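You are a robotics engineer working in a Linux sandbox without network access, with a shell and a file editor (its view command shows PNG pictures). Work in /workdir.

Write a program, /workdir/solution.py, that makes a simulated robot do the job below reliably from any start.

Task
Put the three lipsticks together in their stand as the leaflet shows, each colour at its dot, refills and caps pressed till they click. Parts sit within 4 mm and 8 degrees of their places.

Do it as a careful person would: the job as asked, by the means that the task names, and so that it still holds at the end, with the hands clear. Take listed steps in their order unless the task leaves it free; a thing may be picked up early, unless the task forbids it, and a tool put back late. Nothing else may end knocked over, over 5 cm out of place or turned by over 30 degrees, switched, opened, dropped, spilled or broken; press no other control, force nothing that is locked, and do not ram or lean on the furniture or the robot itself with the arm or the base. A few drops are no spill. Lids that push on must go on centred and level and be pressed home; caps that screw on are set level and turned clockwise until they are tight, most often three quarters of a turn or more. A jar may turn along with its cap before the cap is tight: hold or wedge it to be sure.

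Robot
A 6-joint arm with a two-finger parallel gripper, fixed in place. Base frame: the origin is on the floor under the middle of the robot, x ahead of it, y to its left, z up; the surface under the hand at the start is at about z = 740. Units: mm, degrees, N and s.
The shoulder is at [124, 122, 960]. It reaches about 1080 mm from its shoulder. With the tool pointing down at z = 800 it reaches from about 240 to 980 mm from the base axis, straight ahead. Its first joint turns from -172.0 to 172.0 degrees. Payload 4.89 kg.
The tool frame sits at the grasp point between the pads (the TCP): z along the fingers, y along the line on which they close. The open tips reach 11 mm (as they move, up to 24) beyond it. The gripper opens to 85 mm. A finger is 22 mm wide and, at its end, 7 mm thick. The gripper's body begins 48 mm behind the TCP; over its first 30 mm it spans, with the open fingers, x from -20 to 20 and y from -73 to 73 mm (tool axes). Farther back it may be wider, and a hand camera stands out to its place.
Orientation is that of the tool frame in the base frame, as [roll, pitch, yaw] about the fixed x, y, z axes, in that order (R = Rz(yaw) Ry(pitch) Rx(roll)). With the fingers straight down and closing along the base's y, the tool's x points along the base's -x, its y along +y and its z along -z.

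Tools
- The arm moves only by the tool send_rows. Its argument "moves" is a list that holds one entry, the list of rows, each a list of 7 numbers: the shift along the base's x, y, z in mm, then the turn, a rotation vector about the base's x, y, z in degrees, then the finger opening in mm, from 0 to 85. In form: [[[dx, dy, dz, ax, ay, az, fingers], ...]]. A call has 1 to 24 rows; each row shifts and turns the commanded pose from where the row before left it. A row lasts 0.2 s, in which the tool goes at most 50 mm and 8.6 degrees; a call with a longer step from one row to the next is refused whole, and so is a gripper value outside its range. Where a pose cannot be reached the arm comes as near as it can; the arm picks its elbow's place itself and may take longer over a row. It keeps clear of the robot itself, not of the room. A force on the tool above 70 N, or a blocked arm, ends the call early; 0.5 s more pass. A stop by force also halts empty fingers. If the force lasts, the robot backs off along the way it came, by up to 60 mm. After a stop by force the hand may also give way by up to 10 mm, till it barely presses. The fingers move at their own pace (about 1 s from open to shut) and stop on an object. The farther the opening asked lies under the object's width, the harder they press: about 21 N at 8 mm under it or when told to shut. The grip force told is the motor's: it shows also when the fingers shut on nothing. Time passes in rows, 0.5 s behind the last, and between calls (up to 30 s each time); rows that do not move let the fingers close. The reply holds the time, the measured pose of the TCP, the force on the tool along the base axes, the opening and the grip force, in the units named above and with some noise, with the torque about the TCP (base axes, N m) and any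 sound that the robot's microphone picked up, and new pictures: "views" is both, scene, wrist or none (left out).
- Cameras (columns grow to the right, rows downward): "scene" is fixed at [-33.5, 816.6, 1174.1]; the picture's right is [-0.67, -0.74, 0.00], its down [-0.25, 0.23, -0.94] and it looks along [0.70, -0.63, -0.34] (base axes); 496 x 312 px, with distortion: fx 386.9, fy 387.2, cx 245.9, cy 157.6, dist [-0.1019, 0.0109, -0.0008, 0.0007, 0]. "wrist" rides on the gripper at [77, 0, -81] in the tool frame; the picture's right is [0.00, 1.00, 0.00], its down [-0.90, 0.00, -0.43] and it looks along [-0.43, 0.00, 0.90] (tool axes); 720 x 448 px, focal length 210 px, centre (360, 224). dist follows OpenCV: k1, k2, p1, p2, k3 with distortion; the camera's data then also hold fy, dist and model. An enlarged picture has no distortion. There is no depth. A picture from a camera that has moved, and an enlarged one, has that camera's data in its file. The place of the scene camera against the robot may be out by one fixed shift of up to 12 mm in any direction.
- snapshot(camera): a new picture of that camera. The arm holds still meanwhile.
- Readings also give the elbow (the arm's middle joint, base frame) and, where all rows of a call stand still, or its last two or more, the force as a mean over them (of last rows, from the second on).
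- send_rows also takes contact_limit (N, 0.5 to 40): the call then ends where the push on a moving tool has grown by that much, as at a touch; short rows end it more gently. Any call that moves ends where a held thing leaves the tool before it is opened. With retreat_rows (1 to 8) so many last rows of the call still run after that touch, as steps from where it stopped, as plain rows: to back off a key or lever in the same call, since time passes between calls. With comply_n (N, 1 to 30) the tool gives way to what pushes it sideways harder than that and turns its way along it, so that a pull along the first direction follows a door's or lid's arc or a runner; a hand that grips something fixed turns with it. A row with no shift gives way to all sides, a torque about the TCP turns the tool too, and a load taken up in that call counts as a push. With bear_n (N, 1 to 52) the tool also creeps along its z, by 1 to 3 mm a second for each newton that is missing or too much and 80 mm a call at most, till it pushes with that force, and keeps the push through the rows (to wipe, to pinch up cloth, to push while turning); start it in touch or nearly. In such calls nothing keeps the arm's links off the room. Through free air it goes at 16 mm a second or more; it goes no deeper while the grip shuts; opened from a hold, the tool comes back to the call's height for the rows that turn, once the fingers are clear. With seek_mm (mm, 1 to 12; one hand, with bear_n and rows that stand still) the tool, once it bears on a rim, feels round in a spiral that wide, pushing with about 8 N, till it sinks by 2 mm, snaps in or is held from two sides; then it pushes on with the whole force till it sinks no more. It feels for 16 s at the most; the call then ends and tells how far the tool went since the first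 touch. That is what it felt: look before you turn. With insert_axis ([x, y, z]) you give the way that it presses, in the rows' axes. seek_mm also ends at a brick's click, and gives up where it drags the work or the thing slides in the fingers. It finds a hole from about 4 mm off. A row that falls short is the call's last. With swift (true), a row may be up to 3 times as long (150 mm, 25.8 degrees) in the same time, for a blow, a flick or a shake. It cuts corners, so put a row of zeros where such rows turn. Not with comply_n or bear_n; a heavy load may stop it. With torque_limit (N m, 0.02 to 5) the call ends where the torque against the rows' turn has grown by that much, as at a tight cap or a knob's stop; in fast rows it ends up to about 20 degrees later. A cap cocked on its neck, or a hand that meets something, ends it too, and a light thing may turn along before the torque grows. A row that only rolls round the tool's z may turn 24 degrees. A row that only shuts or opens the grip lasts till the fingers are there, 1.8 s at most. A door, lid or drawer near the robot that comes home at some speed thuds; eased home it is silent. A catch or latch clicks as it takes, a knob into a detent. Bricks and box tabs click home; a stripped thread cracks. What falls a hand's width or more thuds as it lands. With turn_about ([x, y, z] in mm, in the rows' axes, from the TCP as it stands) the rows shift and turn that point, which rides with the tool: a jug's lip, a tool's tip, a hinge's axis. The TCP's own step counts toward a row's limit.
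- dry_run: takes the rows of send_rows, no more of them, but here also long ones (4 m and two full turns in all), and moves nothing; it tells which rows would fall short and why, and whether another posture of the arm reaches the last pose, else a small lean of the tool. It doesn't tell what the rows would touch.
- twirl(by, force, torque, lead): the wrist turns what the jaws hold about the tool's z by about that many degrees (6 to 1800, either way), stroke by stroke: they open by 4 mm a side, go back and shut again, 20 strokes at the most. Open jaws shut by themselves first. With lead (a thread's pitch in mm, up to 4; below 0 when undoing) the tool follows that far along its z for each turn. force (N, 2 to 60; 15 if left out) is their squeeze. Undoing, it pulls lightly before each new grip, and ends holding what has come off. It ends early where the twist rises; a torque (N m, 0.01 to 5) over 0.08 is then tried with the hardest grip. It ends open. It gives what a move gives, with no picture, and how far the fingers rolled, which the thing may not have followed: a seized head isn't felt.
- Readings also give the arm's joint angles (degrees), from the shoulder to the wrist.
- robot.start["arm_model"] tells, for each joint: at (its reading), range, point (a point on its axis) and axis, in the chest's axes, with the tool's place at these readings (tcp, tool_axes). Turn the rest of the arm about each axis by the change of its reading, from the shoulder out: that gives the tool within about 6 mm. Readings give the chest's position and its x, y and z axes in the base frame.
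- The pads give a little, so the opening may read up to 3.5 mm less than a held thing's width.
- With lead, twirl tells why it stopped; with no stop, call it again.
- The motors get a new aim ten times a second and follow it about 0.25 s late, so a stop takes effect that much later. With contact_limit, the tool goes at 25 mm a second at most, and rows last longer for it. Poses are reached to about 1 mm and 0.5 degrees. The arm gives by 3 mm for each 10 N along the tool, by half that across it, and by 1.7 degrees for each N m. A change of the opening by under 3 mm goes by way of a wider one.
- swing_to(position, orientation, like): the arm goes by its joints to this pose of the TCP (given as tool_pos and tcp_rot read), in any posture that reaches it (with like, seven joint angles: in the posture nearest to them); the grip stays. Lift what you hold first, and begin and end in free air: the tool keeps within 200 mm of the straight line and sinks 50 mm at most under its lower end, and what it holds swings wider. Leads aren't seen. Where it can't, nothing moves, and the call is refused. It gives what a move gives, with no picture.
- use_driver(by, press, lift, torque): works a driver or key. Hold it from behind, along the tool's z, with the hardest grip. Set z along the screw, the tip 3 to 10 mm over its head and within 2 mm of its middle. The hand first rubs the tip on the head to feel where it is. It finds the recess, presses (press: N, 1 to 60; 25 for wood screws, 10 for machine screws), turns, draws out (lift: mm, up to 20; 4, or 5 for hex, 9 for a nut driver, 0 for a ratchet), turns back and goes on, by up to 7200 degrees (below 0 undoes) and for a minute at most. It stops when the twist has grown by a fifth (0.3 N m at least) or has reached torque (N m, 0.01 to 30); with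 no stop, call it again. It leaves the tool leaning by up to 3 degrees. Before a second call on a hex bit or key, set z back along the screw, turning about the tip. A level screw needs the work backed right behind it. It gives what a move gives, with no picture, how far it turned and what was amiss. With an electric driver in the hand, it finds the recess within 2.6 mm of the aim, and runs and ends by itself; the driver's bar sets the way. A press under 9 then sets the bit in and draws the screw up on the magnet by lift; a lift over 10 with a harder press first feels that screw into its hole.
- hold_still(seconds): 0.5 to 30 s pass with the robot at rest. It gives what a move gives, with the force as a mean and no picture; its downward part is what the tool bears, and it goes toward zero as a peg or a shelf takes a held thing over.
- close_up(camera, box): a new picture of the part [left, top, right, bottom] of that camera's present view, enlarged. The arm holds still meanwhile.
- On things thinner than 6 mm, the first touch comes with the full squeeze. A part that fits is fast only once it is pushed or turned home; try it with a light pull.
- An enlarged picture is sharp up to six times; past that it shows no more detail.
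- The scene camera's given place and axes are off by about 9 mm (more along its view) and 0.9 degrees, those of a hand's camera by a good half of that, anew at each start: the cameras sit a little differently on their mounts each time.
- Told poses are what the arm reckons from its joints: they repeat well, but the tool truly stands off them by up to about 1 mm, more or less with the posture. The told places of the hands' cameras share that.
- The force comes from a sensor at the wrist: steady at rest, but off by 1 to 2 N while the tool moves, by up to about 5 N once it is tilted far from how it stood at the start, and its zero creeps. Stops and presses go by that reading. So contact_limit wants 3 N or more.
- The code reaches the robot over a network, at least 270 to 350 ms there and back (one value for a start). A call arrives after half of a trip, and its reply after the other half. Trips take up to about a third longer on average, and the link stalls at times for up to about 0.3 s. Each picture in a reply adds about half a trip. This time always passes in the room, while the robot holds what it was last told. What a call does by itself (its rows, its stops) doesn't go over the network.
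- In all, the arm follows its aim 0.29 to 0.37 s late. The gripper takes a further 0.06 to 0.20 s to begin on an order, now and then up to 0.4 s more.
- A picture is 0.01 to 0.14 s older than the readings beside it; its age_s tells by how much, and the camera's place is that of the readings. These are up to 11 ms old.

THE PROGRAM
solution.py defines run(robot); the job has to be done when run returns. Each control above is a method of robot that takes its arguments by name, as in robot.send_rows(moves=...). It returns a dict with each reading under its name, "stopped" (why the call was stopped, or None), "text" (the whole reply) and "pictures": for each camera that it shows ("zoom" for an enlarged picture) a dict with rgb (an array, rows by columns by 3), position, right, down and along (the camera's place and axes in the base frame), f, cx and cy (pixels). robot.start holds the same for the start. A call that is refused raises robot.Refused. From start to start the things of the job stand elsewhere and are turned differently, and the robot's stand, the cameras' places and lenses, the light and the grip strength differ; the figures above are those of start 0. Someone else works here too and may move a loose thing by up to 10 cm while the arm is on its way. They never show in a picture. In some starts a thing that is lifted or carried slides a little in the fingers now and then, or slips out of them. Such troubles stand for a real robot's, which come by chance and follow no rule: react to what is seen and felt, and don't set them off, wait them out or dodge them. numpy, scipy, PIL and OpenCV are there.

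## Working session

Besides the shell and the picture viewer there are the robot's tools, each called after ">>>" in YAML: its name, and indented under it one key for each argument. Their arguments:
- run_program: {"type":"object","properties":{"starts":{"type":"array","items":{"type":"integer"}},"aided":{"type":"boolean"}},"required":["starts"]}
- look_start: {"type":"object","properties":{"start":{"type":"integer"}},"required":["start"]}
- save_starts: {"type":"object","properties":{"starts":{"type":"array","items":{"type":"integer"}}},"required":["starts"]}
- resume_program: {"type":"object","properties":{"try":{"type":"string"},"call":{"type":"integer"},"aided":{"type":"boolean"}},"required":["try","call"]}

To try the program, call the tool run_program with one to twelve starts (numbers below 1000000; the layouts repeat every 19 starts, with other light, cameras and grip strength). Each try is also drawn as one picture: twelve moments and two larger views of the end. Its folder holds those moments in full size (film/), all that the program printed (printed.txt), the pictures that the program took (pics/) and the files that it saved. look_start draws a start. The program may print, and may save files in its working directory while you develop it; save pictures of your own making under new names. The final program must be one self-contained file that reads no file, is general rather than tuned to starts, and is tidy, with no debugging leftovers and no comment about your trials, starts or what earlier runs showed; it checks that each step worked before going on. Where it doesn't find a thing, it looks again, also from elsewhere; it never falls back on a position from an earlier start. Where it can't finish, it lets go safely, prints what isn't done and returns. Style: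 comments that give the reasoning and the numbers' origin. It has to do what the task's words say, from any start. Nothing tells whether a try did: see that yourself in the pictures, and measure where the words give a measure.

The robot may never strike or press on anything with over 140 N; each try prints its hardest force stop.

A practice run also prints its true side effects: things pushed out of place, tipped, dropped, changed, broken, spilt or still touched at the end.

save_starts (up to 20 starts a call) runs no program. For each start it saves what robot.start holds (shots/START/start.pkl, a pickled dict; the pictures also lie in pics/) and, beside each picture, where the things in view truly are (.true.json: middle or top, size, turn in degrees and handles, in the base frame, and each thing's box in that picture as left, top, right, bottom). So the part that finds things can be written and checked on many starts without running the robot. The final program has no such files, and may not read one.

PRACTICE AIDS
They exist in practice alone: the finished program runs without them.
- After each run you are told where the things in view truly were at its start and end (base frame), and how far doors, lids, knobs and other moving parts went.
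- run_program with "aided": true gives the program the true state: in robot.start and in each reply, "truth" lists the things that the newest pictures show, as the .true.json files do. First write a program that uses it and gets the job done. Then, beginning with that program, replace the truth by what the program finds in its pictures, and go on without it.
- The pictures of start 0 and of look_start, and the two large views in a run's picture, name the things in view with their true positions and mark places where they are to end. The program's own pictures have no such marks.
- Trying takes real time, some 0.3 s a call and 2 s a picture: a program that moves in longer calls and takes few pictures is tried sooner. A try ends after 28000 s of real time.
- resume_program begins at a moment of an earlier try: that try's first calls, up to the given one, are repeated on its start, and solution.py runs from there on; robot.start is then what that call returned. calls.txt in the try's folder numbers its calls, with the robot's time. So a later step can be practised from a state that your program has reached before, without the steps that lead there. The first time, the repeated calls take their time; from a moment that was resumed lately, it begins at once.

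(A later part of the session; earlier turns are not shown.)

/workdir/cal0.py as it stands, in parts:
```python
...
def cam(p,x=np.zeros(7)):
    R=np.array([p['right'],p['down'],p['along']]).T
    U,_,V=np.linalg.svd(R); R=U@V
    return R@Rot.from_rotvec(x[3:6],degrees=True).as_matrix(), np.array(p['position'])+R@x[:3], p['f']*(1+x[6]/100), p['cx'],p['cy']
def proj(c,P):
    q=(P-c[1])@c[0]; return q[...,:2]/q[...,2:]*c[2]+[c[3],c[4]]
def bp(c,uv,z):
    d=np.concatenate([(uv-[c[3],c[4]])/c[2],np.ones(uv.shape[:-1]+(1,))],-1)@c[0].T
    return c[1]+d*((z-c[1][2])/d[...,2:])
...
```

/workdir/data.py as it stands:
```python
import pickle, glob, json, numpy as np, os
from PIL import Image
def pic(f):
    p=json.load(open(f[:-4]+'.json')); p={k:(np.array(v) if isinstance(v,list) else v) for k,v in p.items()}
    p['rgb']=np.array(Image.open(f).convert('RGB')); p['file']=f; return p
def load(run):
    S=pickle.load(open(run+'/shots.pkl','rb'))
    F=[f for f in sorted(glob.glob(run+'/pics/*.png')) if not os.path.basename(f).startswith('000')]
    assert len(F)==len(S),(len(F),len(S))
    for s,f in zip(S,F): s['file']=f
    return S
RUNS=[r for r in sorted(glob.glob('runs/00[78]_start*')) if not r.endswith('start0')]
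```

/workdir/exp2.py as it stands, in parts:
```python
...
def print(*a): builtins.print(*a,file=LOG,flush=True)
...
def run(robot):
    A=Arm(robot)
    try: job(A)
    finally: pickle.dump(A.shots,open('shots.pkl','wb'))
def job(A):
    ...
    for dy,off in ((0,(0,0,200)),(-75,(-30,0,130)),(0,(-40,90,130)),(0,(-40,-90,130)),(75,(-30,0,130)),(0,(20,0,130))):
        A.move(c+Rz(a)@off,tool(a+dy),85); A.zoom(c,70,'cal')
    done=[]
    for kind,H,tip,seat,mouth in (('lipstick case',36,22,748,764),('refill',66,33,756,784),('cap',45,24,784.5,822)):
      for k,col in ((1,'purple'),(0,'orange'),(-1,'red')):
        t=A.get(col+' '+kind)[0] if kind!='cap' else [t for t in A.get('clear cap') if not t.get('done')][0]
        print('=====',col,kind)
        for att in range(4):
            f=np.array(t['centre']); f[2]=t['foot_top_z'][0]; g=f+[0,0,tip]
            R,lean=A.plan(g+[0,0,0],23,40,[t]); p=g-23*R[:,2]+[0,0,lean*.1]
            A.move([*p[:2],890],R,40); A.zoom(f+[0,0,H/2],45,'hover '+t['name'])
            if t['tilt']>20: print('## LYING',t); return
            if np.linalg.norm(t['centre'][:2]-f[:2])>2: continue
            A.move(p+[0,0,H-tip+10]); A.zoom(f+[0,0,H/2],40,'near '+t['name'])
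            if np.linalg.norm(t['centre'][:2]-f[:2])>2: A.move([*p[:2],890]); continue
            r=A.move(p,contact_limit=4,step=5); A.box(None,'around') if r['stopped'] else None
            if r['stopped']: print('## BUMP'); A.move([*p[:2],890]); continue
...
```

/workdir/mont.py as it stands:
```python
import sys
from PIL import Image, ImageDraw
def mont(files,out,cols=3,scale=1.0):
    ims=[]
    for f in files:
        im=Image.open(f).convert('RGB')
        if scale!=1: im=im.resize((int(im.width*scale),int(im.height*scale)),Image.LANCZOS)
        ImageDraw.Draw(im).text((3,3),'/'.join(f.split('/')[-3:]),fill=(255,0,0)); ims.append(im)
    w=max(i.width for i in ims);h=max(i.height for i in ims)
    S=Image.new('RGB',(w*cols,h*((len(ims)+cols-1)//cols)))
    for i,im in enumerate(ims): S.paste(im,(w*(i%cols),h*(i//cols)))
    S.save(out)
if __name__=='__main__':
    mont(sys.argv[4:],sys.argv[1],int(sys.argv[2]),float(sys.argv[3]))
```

>>> run_program:
  starts: [1]
  aided: true

```text
start 1: the program ran to its end; ended at 177 s after 119 calls; force stops 0; side effects: none; picture: runs/012_start1/film.png
truly, at the start (base frame, mm): lipstick stand middle [575.0, 199.0, 752.0], turned -79.0 degrees; red lipstick case middle [697.0, 22.0, 758.0], turned -38.0 degrees; orange lipstick case middle [618.0, -93.0, 762.0], turned -16.0 degrees; purple lipstick case middle [478.0, 273.0, 758.0], turned 159.0 degrees; red refill middle [635.0, 412.0, 777.0], turned 90.0 degrees; clear cap middle [590.0, 430.0, 766.0], turned 137.0 degrees; orange refill middle [635.0, 352.0, 777.0], turned 90.0 degrees; clear cap middle [541.0, 410.0, 766.0], turned 0.0 degrees; purple refill middle [635.0, 472.0, 777.0], turned 90.0 degrees; clear cap middle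 [678.0, 196.0, 762.0], turned -161.0 degrees; refill tray middle [595.0, 412.0, 751.0], turned -90.0 degrees; lipstick case tray middle [568.0, -94.0, 745.0], turned -91.0 degrees; lipstick leaflet middle [847.0, 180.0, 873.0], turned -92.0 degrees
truly, at the end (base frame, mm): lipstick stand middle [575.0, 199.0, 752.0], turned -79.0 degrees; red lipstick case middle [689.0, 100.0, 758.0], turned -31.0 degrees; orange lipstick case middle [618.0, -93.0, 762.0], turned -16.0 degrees; purple lipstick case middle [687.0, 137.0, 751.0], turned -165.0 degrees; red refill middle [501.0, 379.0, 748.0], turned 180.0 degrees; clear cap middle [590.0, 430.0, 766.0], turned 137.0 degrees; orange refill middle [635.0, 352.0, 777.0], turned 90.0 degrees; clear cap middle [449.0, 170.0, 762.0], turned 0.0 degrees; clear cap middle [559.0, 386.0, 755.0], turned 178.0 degrees; lipstick leaflet middle [847.0, 180.0, 873.0], turned -92.0 degrees; refill tray middle [595.0, 412.0, 751.0], turned -90.0 degrees; lipstick case tray middle [568.0, -94.0, 745.0], turned -91.0 degrees
```

```bash
cd /workdir && grep -E '^## [\[du]|^zero' runs/012_start1/log.txt | cut -c1-120;  grep -E '^## MOVED' runs/012_start1/log.txt | cut -c1-110; python3 - <<'E'
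from data import *
from mont import mont
S=load('runs/012_start1')
mont([s['file'] for s in S if s['tag'] in('side','dropped')]+[S[-1]['file']],'v/a.png',3,.7)
E
```

```text
zero 48.4 [499.8, 100.0, 880.2] [180.0, 0.0, -179.9] F [0.2, 0.1, -0.3] o 85.1 0.0  
zero 49.5 [499.8, 100.0, 880.2] [180.0, 0.0, -179.9] F [0.4, -0.1, -0.3] o 85.1 0.1  
zero 50.7 [499.8, 100.0, 880.2] [180.0, 0.0, -179.9] F [0.3, 0.0, -0.4] o 85.1 0.1  
zero 51.8 [499.8, 100.0, 880.2] [180.0, 0.0, -179.9] F [0.5, 0.0, -0.2] o 85.1 0.0  
## [0.3, 0, 0] [0. 0. 0.]
## [0.3, 0, 0] [ 1.4 -0.3 -0.1]
## [0.3, 0, 0] [0.  0.  0.1]
## [-0.3, 0, 0] [0. 0. 0.]
## [-0.3, 0, 0] [0. 0. 0.]
## [0, 0.5, 0] [-0.6  0.8 -0.1]
## [0, 0.5, 0] [0. 0. 0.]
## [0, -0.5, 0] [0. 0. 0.]
## [0, 0, -1] [ 0.  -0.1 -0.9]
## [0, 0, -1] [-0.1  0.3 -0.8]
## [0, 0, 1] [ 0.2 -0.4  1. ]
## down [ -0.1   0.2 -15.5]
## down slow [ -0.1  -0.5 -14.5]
## up [-0.3 -0.1 29.8]
## down [  0.2   0.1 -14.5]
## down slow [  0.1   0.1 -14.6]
## up [ 0.  -0.1 29.4]
## down [  0.1   0.  -15.4]
## down slow [  0.2   0.  -14.5]
## up [-0.1  0.1 30.2]
## [('lipstick stand', [575.0, 199.0, 752.0], 0, -79.0), ('red lipstick case', [689.0, 100.0, 758.0], 0, -31.0), ('orang
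## MOVED purple refill [635.0, 472.0, 777.0] [480.0, 100.0, 867.0] 1 tcp [480.4  99.7 890.1] 91.5
## MOVED purple refill [480.0, 100.0, 867.0] [465.0, 44.0, 748.0] 90 tcp [480.1  99.5 980.2] 96.8
## MOVED purple lipstick case [478.0, 273.0, 758.0] [479.0, 40.0, 865.0] 0 tcp [479.   40.3 889.7] 106.9
## MOVED purple lipstick case [479.0, 40.0, 865.0] [687.0, 137.0, 751.0] 91 tcp [481.1  40.  980. ] 112.2
## MOVED purple refill [465.0, 44.0, 748.0] [-69.0, 186.0, 54.0] 90 tcp [481.1  40.  980. ] 112.2
## MOVED clear cap [678.0, 196.0, 762.0] [449.0, 169.0, 864.0] 0 tcp [449.3 169.5 889.4] 123.1
## MOVED clear cap [590.0, 430.0, 766.0] [678.0, 196.0, 762.0] 0 tcp [449.3 169.5 889.4] 123.1
## MOVED clear cap [541.0, 410.0, 766.0] [590.0, 430.0, 766.0] 0 tcp [449.9 170.1 980.1] 128.4
## MOVED clear cap [449.0, 169.0, 864.0] [449.0, 170.0, 762.0] 0 tcp [449.9 170.1 980.1] 128.4
## MOVED red lipstick case [697.0, 22.0, 758.0] [689.0, 100.0, 862.0] 0 tcp [690.1 100.6 889.2] 138.3
## MOVED red lipstick case [689.0, 100.0, 862.0] [689.0, 100.0, 758.0] 0 tcp [690.1 100.7 979.5] 143.5
## MOVED clear cap [590.0, 430.0, 766.0] [560.0, 419.0, 865.0] 0 tcp [560.1 419.7 890.1] 153.2
## MOVED clear cap [560.0, 419.0, 865.0] [590.0, 430.0, 766.0] 0 tcp [560.2 420.2 979.7] 158.3
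## MOVED clear cap [590.0, 430.0, 766.0] [559.0, 386.0, 755.0] 89 tcp [560.2 420.2 979.7] 158.3
## MOVED red refill [635.0, 412.0, 777.0] [501.0, 330.0, 867.0] 1 tcp [500.1 329.7 889.5] 167.7
## MOVED clear cap [559.0, 386.0, 755.0] [590.0, 430.0, 766.0] 0 tcp [500.1 329.7 889.5] 167.7
## MOVED clear cap [590.0, 430.0, 766.0] [559.0, 386.0, 755.0] 89 tcp [500.1 329.7 889.5] 167.7
## MOVED red refill [501.0, 330.0, 867.0] [501.0, 379.0, 748.0] 90 tcp [500.2 329.5 978.7] 173.2
## MOVED clear cap [559.0, 386.0, 755.0] [590.0, 430.0, 766.0] 0 tcp [500.2 329.5 978.7] 173.2
## MOVED clear cap [590.0, 430.0, 766.0] [559.0, 386.0, 755.0] 89 tcp [500.2 329.5 978.7] 173.2
## MOVED clear cap [559.0, 386.0, 755.0] [590.0, 430.0, 766.0] 0 tcp [ 560.   200.3 1050.2] 175.6
## MOVED clear cap [590.0, 430.0, 766.0] [559.0, 386.0, 755.0] 89 tcp [ 560.   200.3 1050.2] 175.6
## MOVED clear cap [559.0, 386.0, 755.0] [590.0, 430.0, 766.0] 0 tcp [ 560.   200.3 1050.2] 175.6
## MOVED clear cap [590.0, 430.0, 766.0] [559.0, 386.0, 755.0] 89 tcp [ 560.   200.3 1050.2] 175.6
## MOVED clear cap [559.0, 386.0, 755.0] [590.0, 430.0, 766.0] 0 tcp [ 560.   200.3 1050.2] 175.6
## MOVED clear cap [590.0, 430.0, 766.0] [559.0, 386.0, 755.0] 89 tcp [ 560.   200.3 1050.2] 175.6
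```

View /workdir/v/a.png

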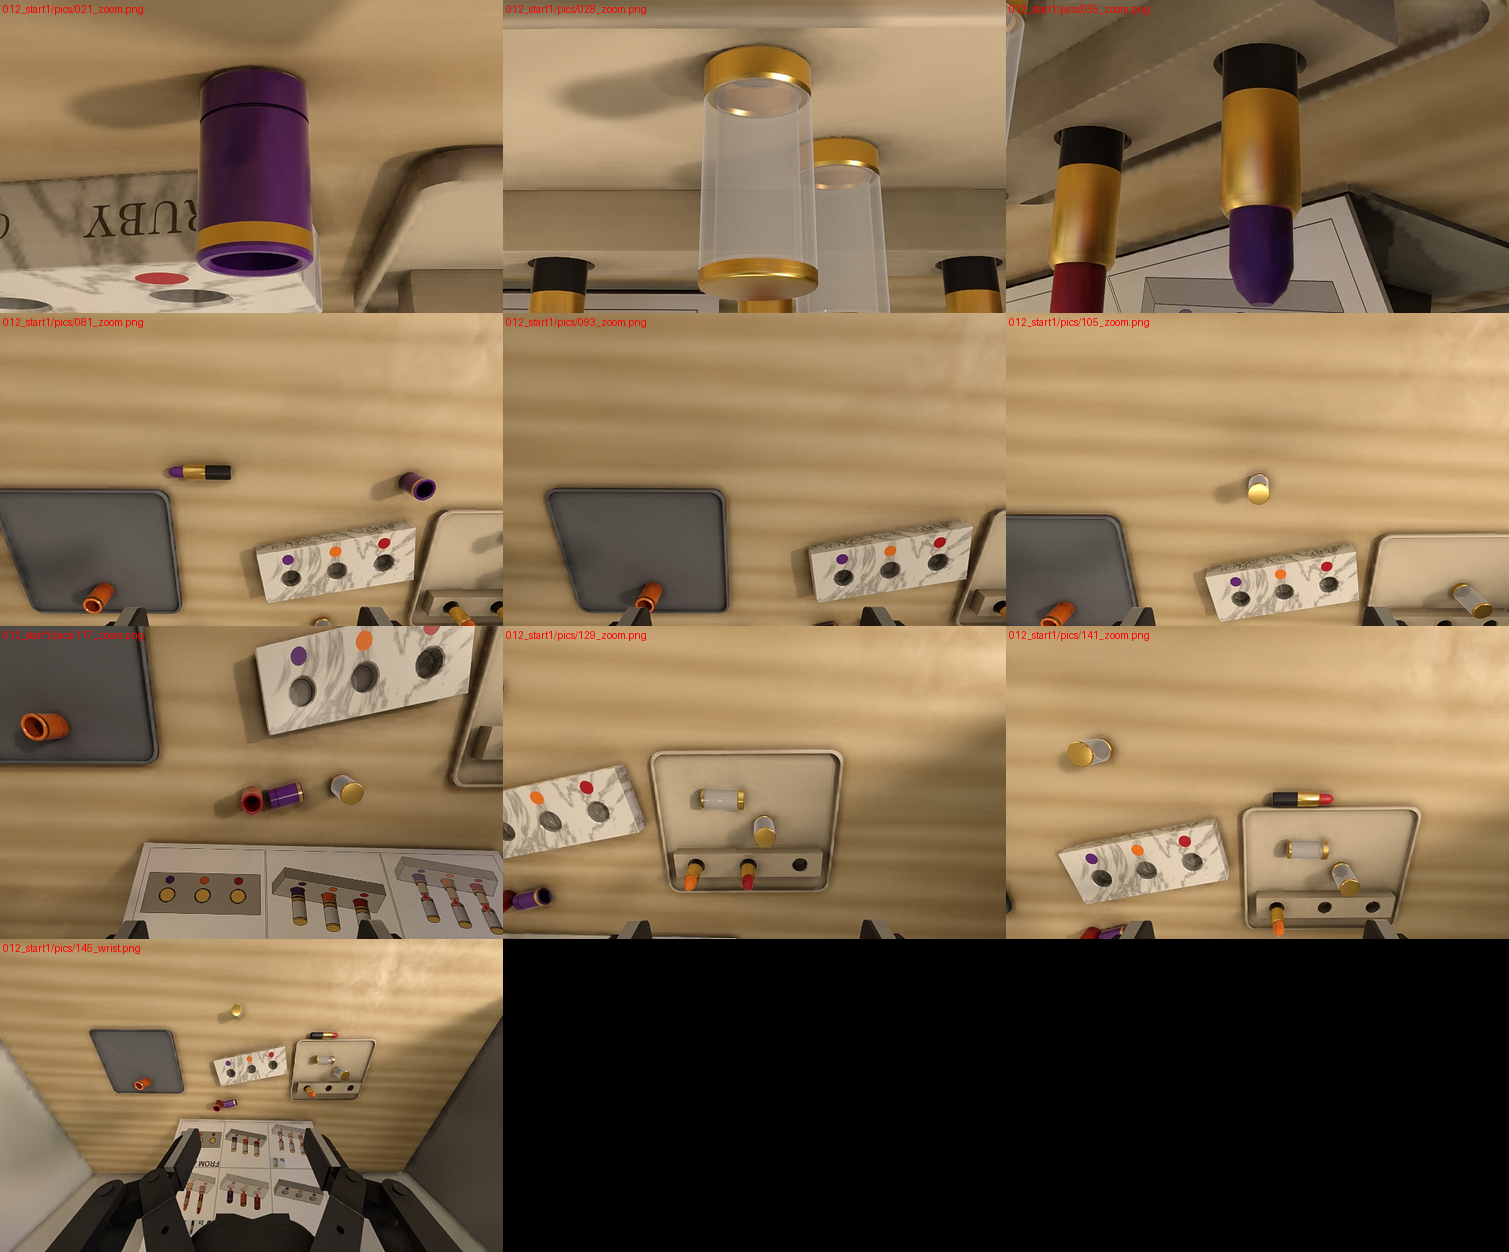

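```bash
cd /workdir && cat > t.py <<'E'
import re,glob,numpy as np,pickle
for f in sorted(glob.glob('runs/008*/log.txt'))[1:]:
    s=int(f.split('start')[1].split('/')[0]); d=pickle.load(open(f'shots/{s}/start.pkl','rb'))
    prev=np.array(d['tool_pos']); cmd=prev.copy(); E=[]; last=None
    for l in open(f):
        m=re.match(r'(ins)?\[([^\]]*)\] ([\d.]+) \[([^\]]*)\]',l)
        if not m:
            m2=re.match(r'hand [\d.]+ \[([^\]]*)\]',l)
            if m2: prev=np.array(m2[1].split(','),float)
            continue
        if 'stopped' in l or m[1]: break
        t=np.array(m[2].split(),float); p=np.array(m[4].split(','),float)
        cmd+=t-prev; E.append(p-cmd); prev=p
    E=np.array(E); print(s,len(E),E.mean(0).round(2),E.std(0).round(2),np.abs(E-E.mean(0)).max(0).round(1), E[-4:].round(1).tolist())
E
python3 t.py
cat > cal1.py <<'E'
from cal0 import cam,proj,bp
from data import *
import cv2
from scipy.spatial.transform import Rotation as Rot
from scipy.optimize import least_squares
from scipy import ndimage as ndi
def circ(p,c,cc,r0,w=1.5,n=4):
    im=cv2.GaussianBlur(p['rgb'].astype(np.float32),(0,0),.8); cc=np.array(cc,float)
    for it in range(n):
        a=np.linspace(0,2*np.pi,72,endpoint=False); rr=np.arange(r0-w,r0+w,.03)
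        P=cc+np.stack([np.cos(a),np.sin(a),0*a],1)[:,None]*rr[None,:,None]
        uv=proj(c,P).astype(np.float32)-.5
        pr=cv2.remap(im,uv[...,0],uv[...,1],cv2.INTER_CUBIC)
        gr=np.linalg.norm(ndi.gaussian_filter1d(pr,4,axis=1,order=1),axis=2); e=rr[gr.argmax(1)]
        f=least_squares(lambda x:e-x[2]-x[0]*np.cos(a)-x[1]*np.sin(a),[0,0,r0],loss='cauchy',f_scale=.15).x
        cc=cc+[f[0],f[1],0]
    return cc,f[2]
def calib(run):
    S=[s for s in load(run) if s['tag']=='cal']; st=[t for t in S[0]['T'] if 'stand' in t['name']][0]
    obs=[];P=[]
    for s in S:
        p=pic(s['file']); c=cam(p); im=cv2.GaussianBlur(p['rgb'].astype(np.float32),(0,0),1); o=[]
        L=np.log(im+6); m=(np.abs(L[...,0]-L[...,1])>.42)|(L[...,2]-L[...,1]>.2)
        lab,n=ndi.label(ndi.binary_opening(m,iterations=3)); cs=np.array(ndi.center_of_mass(m,lab,range(1,n+1)))[:,::-1]
        for k in range(3):
            want=proj(c,np.array([*st['centre'][:2],764.])+Rot.from_euler('z',st['yaw'],degrees=True).apply([55*(k-1),-22,0]))
            j=np.argmin(np.linalg.norm(cs-want,axis=1)); cc,r=circ(p,c,bp(c,cs[j],764),7); o.append(proj(c,cc))
        obs.append(np.array(o)); P.append(p)
    def resid(x,fixed=True):
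        out=[]; y=np.r_[x[:6],0]
        D=np.array([x[6],x[7],764+x[9]])+Rot.from_euler('z',x[8],degrees=True).apply([[(55+x[10])*(k-1),-22,0] for k in range(3)])
        for p,o in zip(P,obs):
            c=cam(p,y); out.append((proj(c,D)-o).ravel()/c[2]*np.linalg.norm(c[1]-D[1])/.15)
        return np.concatenate(out+[x[:3]/4,x[3:6]/.5,[x[9]*100,x[10]*(100 if fixed else .01)]])
    x0=np.r_[np.zeros(6),st['centre'][:2],st['yaw'],0,0]
    f=least_squares(resid,x0,loss='soft_l1'); g=least_squares(resid,x0,args=(False,),loss='soft_l1')
    r=f.fun[:-8]*.15
    print(run[-7:],f.x[:6].round(2),'stand',(f.x[6:9]-x0[6:9]).round(2),'rms',r.std().round(2),np.abs(r).max().round(2),'pitch',g.x[10].round(2),(g.x[:6]-f.x[:6]).round(1))
    return np.r_[f.x[:6],0],f.x[6:9]
if __name__=='__main__':
    pickle.dump({r:calib(r) for r in RUNS+['runs/012_start1']},open('calib.pkl','wb'))
E
python3 cal1.py
cat > t2.py <<'E'
from cal1 import *
X=pickle.load(open('calib.pkl','rb'))['runs/012_start1'][0]
S=load('runs/012_start1'); T=[s for s in S if s['tag']=='top']; D=[s for s in S if s['tag']=='side']
ims=[]
for t,d,xyz,r,foot,H,R in zip(T,D,([478,273,776],[541,410,789],[635,472,794]),(11,11,8),(740,744,744),(36,45,66),(11,11,8)):
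    p=pic(t['file']); cc,rr=circ(p,cam(p,X),xyz,r,1.); print(cc.round(2),round(rr,2)); xy=cc[:2]
    p=pic(d['file']); c=cam(p,X); e=c[1][:2]-xy; e/=np.linalg.norm(e); tt=np.array([-e[1],e[0]]); res=.08
    for off in (R,0):
        u=np.arange(-12,12,res); z=np.arange(foot+70,foot-2,-res); U,Z=np.meshgrid(u,z)
        uv=proj(c,np.dstack([xy[0]+U*tt[0]+off*e[0],xy[1]+U*tt[1]+off*e[1],Z])).astype(np.float32)-.5
        im=cv2.remap(p['rgb'],uv[...,0],uv[...,1],cv2.INTER_CUBIC)
        for k in range(0,70):
            y=int((70-k)/res); cv2.line(im,(150-(12 if k%5==0 else 4),y),(150,y),(0,255,0),1)
            if k%5==0: cv2.putText(im,str(k),(115,y+4),0,.4,(0,255,0))
        for k in range(-11,12): cv2.line(im,(150+int(k/res),int((70-H*.55)/res)),(150+int(k/res),int((70-H*.55)/res)+(14 if k%5==0 else 6)),(0,255,255),1)
        ims.append(im)
Image.fromarray(np.hstack(ims)).save('v/a.png')
E
python3 t2.py
```

```text
10 20 [ 0.49 -0.01  0.63] [0.76 0.41 0.51] [1.3 0.9 1. ] [[1.0, -0.4, 0.9], [1.3, 0.0, 0.4], [1.3, -0.9, 1.0], [1.3, -0.7, 0.6]]
14 20 [-1.42  0.33  0.29] [0.74 0.33 0.31] [1.5 0.7 0.7] [[-2.1, 0.3, 0.5], [-2.4, 0.2, -0.1], [-2.1, 0.3, 0.1], [-1.7, 0.4, 0.3]]
17 20 [ 0.07 -0.16  0.4 ] [0.3  0.41 0.68] [0.5 0.9 1.1] [[-0.0, 0.1, 1.2], [0.5, 0.5, 0.6], [-0.0, 0.2, 1.1], [0.4, 0.6, 1.4]]
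3 20 [-0.51 -0.03 -0.02] [0.31 0.36 0.4 ] [0.6 0.7 1.1] [[0.1, 0.0, -1.1], [-0.3, 0.1, -0.3], [-0.9, -0.1, -0.3], [-0.1, -0.7, -0.2]]
4 20 [-0.03  0.46 -0.4 ] [0.47 0.54 0.65] [1.  1.4 1.2] [[0.2, 0.1, -0.9], [-0.2, 0.6, -1.1], [-0.1, 1.3, -1.2], [0.5, 1.4, -1.4]]
5 20 [ 0.43  0.02 -1.14] [0.54 0.3  0.89] [1.2 0.9 1.8] [[0.4, 0.2, -2.0], [0.6, -0.2, -2.2], [0.9, -0.6, -2.3], [0.8, 0.0, -2.4]]
6 20 [-0.78 -0.25  1.36] [0.56 0.28 1.06] [1.  0.6 1.6] [[-1.3, -0.3, 2.1], [-1.4, -0.2, 2.8], [-1.3, -0.2, 2.4], [-1.3, -0.2, 2.0]]
_start2 [ 2.65  0.41  6.1   0.31  0.03 -0.11] stand [-0.22  0.82  0.44] rms 0.09 0.23 pitch -0.1 [-0.   0.1  0.2  0.   0.   0. ]
_start7 [ 3.36  0.06 -4.98  0.1   0.03 -0.49] stand [-0.11  1.07  0.34] rms 0.06 0.13 pitch -0.09 [-0.   0.1  0.1  0.   0.  -0. ]
start10 [-3.96 -0.11  3.4  -0.32  0.46 -0.05] stand [-0.18 -0.17  0.21] rms 0.54 3.21 pitch 0.09 [ 0.  -0.1 -0.1 -0.  -0.  -0. ]
start14 [ 0.26  1.38 -6.98 -0.05 -0.2  -0.02] stand [-0.23 -0.44  0.4 ] rms 0.67 4.05 pitch 0.05 [ 0.  -0.1 -0.1 -0.  -0.  -0. ]
start17 [ 0.65 -6.3   0.26  0.26  0.59  0.04] stand [-0.32  0.48  0.43] rms 0.11 0.26 pitch 0.02 [ 0. -0. -0. -0. -0.  0.]
_start3 [-4.7  -0.29  2.36 -0.3   0.03 -0.33] stand [ 0.06 -0.44  0.05] rms 8.22 47.64 pitch -0.22 [ 0.1  0.3  0.3  0.1 -0.   0. ]
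_start4 [ 7.07 -0.46 -0.94  0.03  0.16  0.12] stand [0.09 0.41 0.12] rms 0.1 0.27 pitch 0.01 [ 0. -0. -0. -0. -0. -0.]
_start5 [-2.85 -7.65 -3.69 -0.28 -0.35 -0.43] stand [-0.16  0.28  0.26] rms 0.06 0.14 pitch -0.01 [-0.  0.  0.  0.  0. -0.]
_start6 [ 1.23 -6.23  6.36  0.36  0.07  0.06] stand [-0.46 -0.4  -0.38] rms 0.09 0.23 pitch -0.04 [-0.   0.1  0.1  0.   0.  -0. ]
_start1 [-0.25 -4.11 -3.97 -0.13 -0.11  0.25] stand [ 0.07 -0.2  -0.04] rms 0.1 0.23 pitch 0.05 [ 0.  -0.  -0.1 -0.  -0.  -0. ]
[477.88 272.91 776.  ] 10.98
[540.81 409.62 789.  ] 10.87
[635.42 471.24 794.  ] 7.48
```

View /workdir/v/a.png

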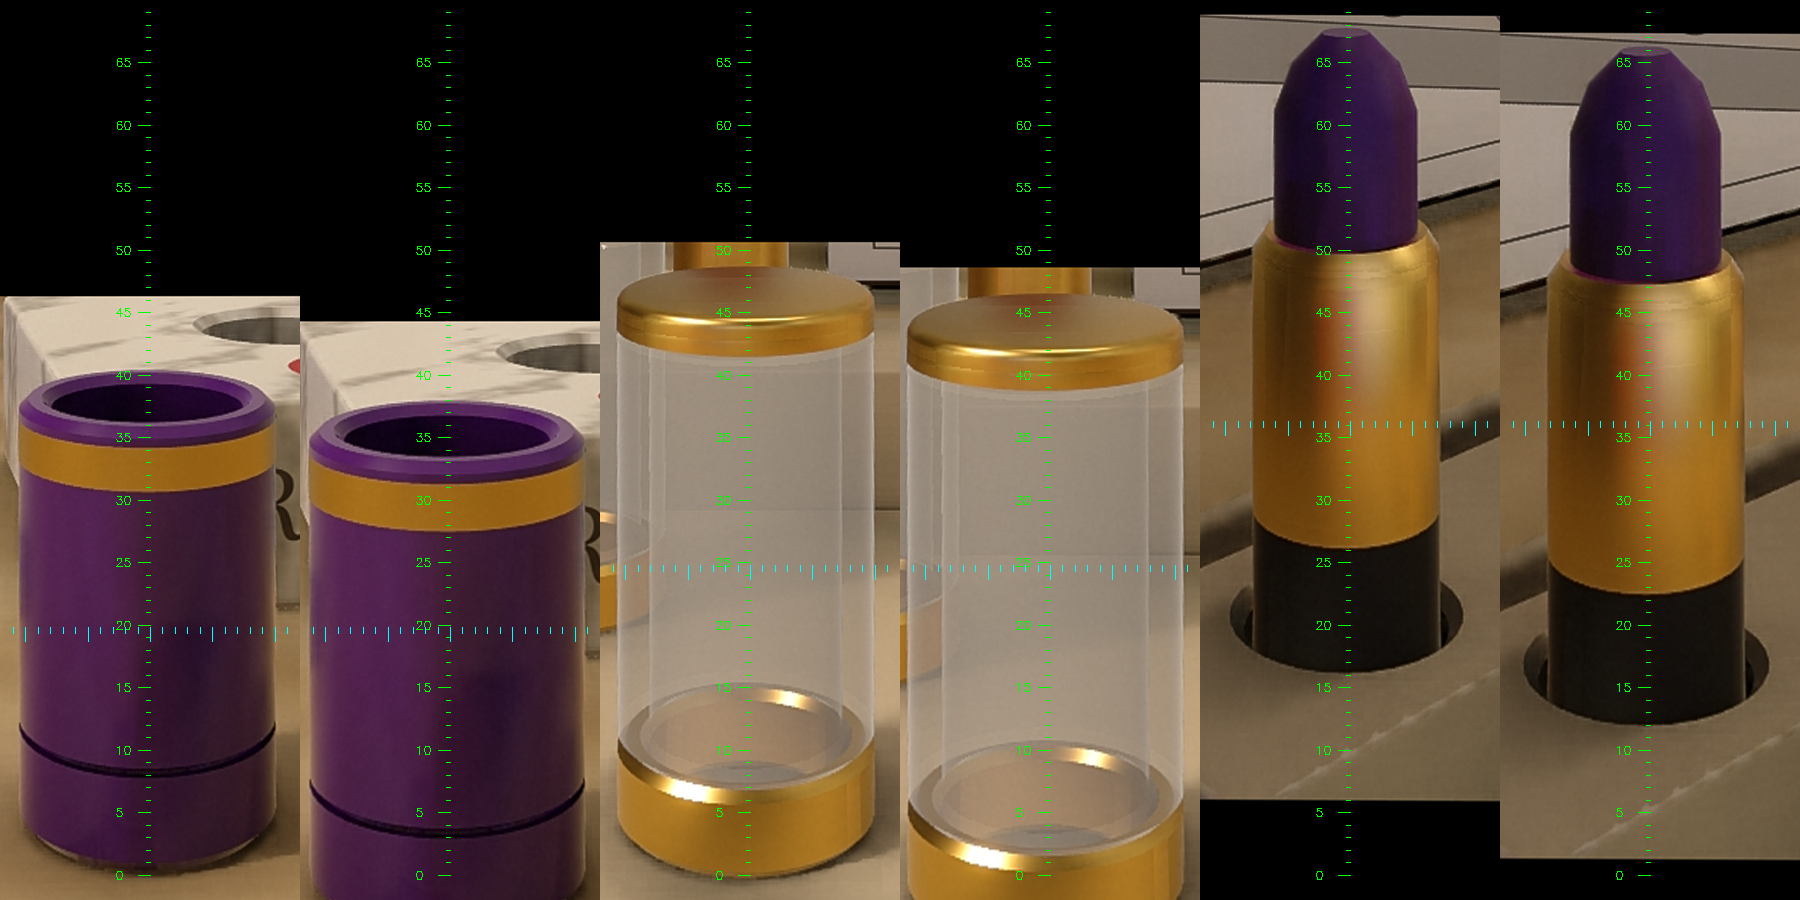

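```bash
cd /workdir && cat > t.py <<'E'
from cal1 import *
from collections import defaultdict
C=pickle.load(open('calib.pkl','rb'))
out=defaultdict(list)
for run in RUNS:
    X=C[run][0]; S=load(run)
    p=pic(S[1]['file']); im=cv2.GaussianBlur(p['rgb'].astype(np.float32),(0,0),1); L=np.log(im+6); a=L[...,0]-L[...,1]; b=L[...,1]-L[...,2]
    ok=im.max(2)>45; m=ok&(a+b>np.percentile((a+b)[ok],85)-.1); ref=np.array([np.median(a[m]),np.median(b[m])]); print(run,ref.round(2))
    for s in S:
        if s['tag'].split()[0] not in('survey','hover','near','over'): continue
        p=pic(s['file']); c=cam(p,X); im=cv2.GaussianBlur(p['rgb'].astype(np.float32),(0,0),1); med=np.median(np.log(im.mean(2)+6))
        def add(name,P):
            u,v=proj(c,np.array(P,float))
            if 2<u<717 and 2<v<445:
                l=np.log(im[int(v),int(u)]+6); out[name].append([l[0]-l[1]-ref[0],l[1]-l[2]-ref[1],np.log(im[int(v),int(u)].mean()+6)-med])
        for t in s['truth']:
            n=t['name']
            if s['tag']!='survey' and (n not in s['tag'] or np.linalg.norm(np.subtract(t['centre'],s['pos'])[:2])>15) and 'stand' not in n: continue
            f=np.array([*t['centre'][:2],t['foot_top_z'][0]]); e=c[1]-f; e[2]=0; d=np.linalg.norm(e); e/=d; Z=np.array([0,0,1.])
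            if 'case' in n and 'tray' not in n and d>60: add(n,f+11*e+18*Z); add('wood',f+25*e)
            if 'refill' in n and 'tray' not in n and d>60: add(n,f+6*e+57*Z); add('sleeve',f+8*e+36*Z); add('base',f+8*e+22*Z)
            if 'cap' in n:
                add('captop',f+45*Z)
                if d>60: add('capbody',f+11*e+24*Z); add('capring',f+11*e+3*Z)
            if 'stand' in n and s['tag']=='survey':
                for k,nm in enumerate(('red','orange','purple')):
                    R=Rot.from_euler('z',t['yaw'],degrees=True); add(nm+' dot',f+24*Z+R.apply([55*(k-1),-22,0])); add('hole',f+24*Z+R.apply([55*(k-1),4.5,0])); add('marble',f+24*Z+R.apply([55*(k-1)+22,-10,0]))
            if n=='refill tray': add(n,f+4*Z+Rot.from_euler('z',t['yaw'],degrees=True).apply([30,-40,0]))
            if n=='lipstick case tray': add(n,f+4*Z)
np.set_printoptions(suppress=True,linewidth=200)
for k in sorted(out):
    o=np.percentile(out[k],[3,15,50,85,97],axis=0).T.round(2); print(f'{k:22s}{len(out[k]):4d} a',o[0],'b',o[1],'v',o[2])
E
python3 t.py
```

```text
runs/007_start2 [0.15 0.3 ]
runs/007_start7 [0.17 0.36]
runs/008_start10 [0.14 0.31]
runs/008_start14 [0.22 0.33]
runs/008_start17 [0.24 0.51]
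runs/008_start3 [0.17 0.31]
runs/008_start4 [0.14 0.31]
runs/008_start5 [0.17 0.31]
runs/008_start6 [0.21 0.35]
base                   161 a [-0.13 -0.09 -0.02  0.06  0.16] b [-0.36 -0.24 -0.14  0.04  0.31] v [-2.41 -2.27 -1.62 -1.29 -1.15]
capbody                155 a [-0.24 -0.18 -0.13 -0.08 -0.03] b [-0.45 -0.33 -0.28 -0.21 -0.14] v [-0.67 -0.42 -0.25  0.02  0.15]
capring                156 a [-0.05  0.03  0.13  0.2   0.29] b [-0.07  0.05  0.44  0.75  0.94] v [-1.13 -0.78 -0.45 -0.17 -0.03]
captop                 152 a [-0.03  0.05  0.08  0.11  0.13] b [0.29 0.41 0.51 0.58 0.62] v [-0.93 -0.7  -0.36 -0.11  0.18]
hole                    81 a [-0.13 -0.11 -0.08 -0.06 -0.05] b [-0.28 -0.26 -0.21 -0.17 -0.15] v [-1.43 -1.06 -0.58 -0.27 -0.13]
lipstick case tray      16 a [-0.18 -0.17 -0.15 -0.15 -0.12] b [-0.4  -0.35 -0.32 -0.31 -0.28] v [-0.54 -0.44 -0.33 -0.27 -0.25]
marble                  81 a [-0.15 -0.14 -0.12 -0.11 -0.1 ] b [-0.34 -0.28 -0.26 -0.23 -0.22] v [0.04 0.15 0.24 0.37 0.46]
orange dot              27 a [0.38 0.41 0.5  0.55 0.59] b [0.13 0.43 0.68 0.81 0.85] v [-0.23 -0.22 -0.14 -0.01  0.05]
orange lipstick case    53 a [0.34 0.42 0.59 0.7  0.73] b [0.24 0.32 0.55 0.79 0.88] v [-0.9  -0.63 -0.37 -0.25 -0.15]
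orange refill           54 a [0.5  0.58 0.63 0.74 0.77] b [0.41 0.51 0.71 0.8  0.85] v [-0.93 -0.68 -0.49 -0.29 -0.2 ]
purple dot              27 a [0.1  0.27 0.52 0.64 0.67] b [-1.51 -1.33 -1.19 -0.89 -0.57] v [-0.77 -0.58 -0.47 -0.32 -0.18]
purple lipstick case    52 a [0.14 0.21 0.35 0.53 0.65] b [-1.47 -1.35 -0.91 -0.48 -0.28] v [-1.51 -1.23 -0.76 -0.55 -0.47]
purple refill           54 a [0.33 0.38 0.51 0.58 0.64] b [-1.44 -1.36 -1.26 -1.09 -1.  ] v [-1.34 -1.16 -0.86 -0.53 -0.38]
red dot                 27 a [0.74 1.1  1.41 1.55 1.6 ] b [-0.55 -0.51 -0.46 -0.38 -0.3 ] v [-0.73 -0.69 -0.59 -0.45 -0.2 ]
red lipstick case       51 a [0.44 0.63 0.9  1.3  1.48] b [-0.36 -0.23 -0.08  0.01  0.08] v [-1.23 -1.07 -0.82 -0.54 -0.36]
red refill              54 a [0.99 1.1  1.29 1.38 1.44] b [-0.47 -0.43 -0.32 -0.23 -0.17] v [-1.37 -1.13 -0.86 -0.55 -0.49]
refill tray             18 a [-0.11 -0.1  -0.08 -0.06 -0.06] b [-0.23 -0.2  -0.16 -0.15 -0.15] v [0.02 0.06 0.08 0.16 0.27]
sleeve                 161 a [0.12 0.14 0.17 0.21 0.23] b [0.59 0.64 0.71 0.8  0.9 ] v [-0.63 -0.52 -0.35 -0.15 -0.04]
wood                   159 a [-0.17 -0.11 -0.    0.02  0.05] b [-0.39 -0.26 -0.03  0.03  0.07] v [-0.63 -0.2  -0.02  0.16  0.3 ]
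```

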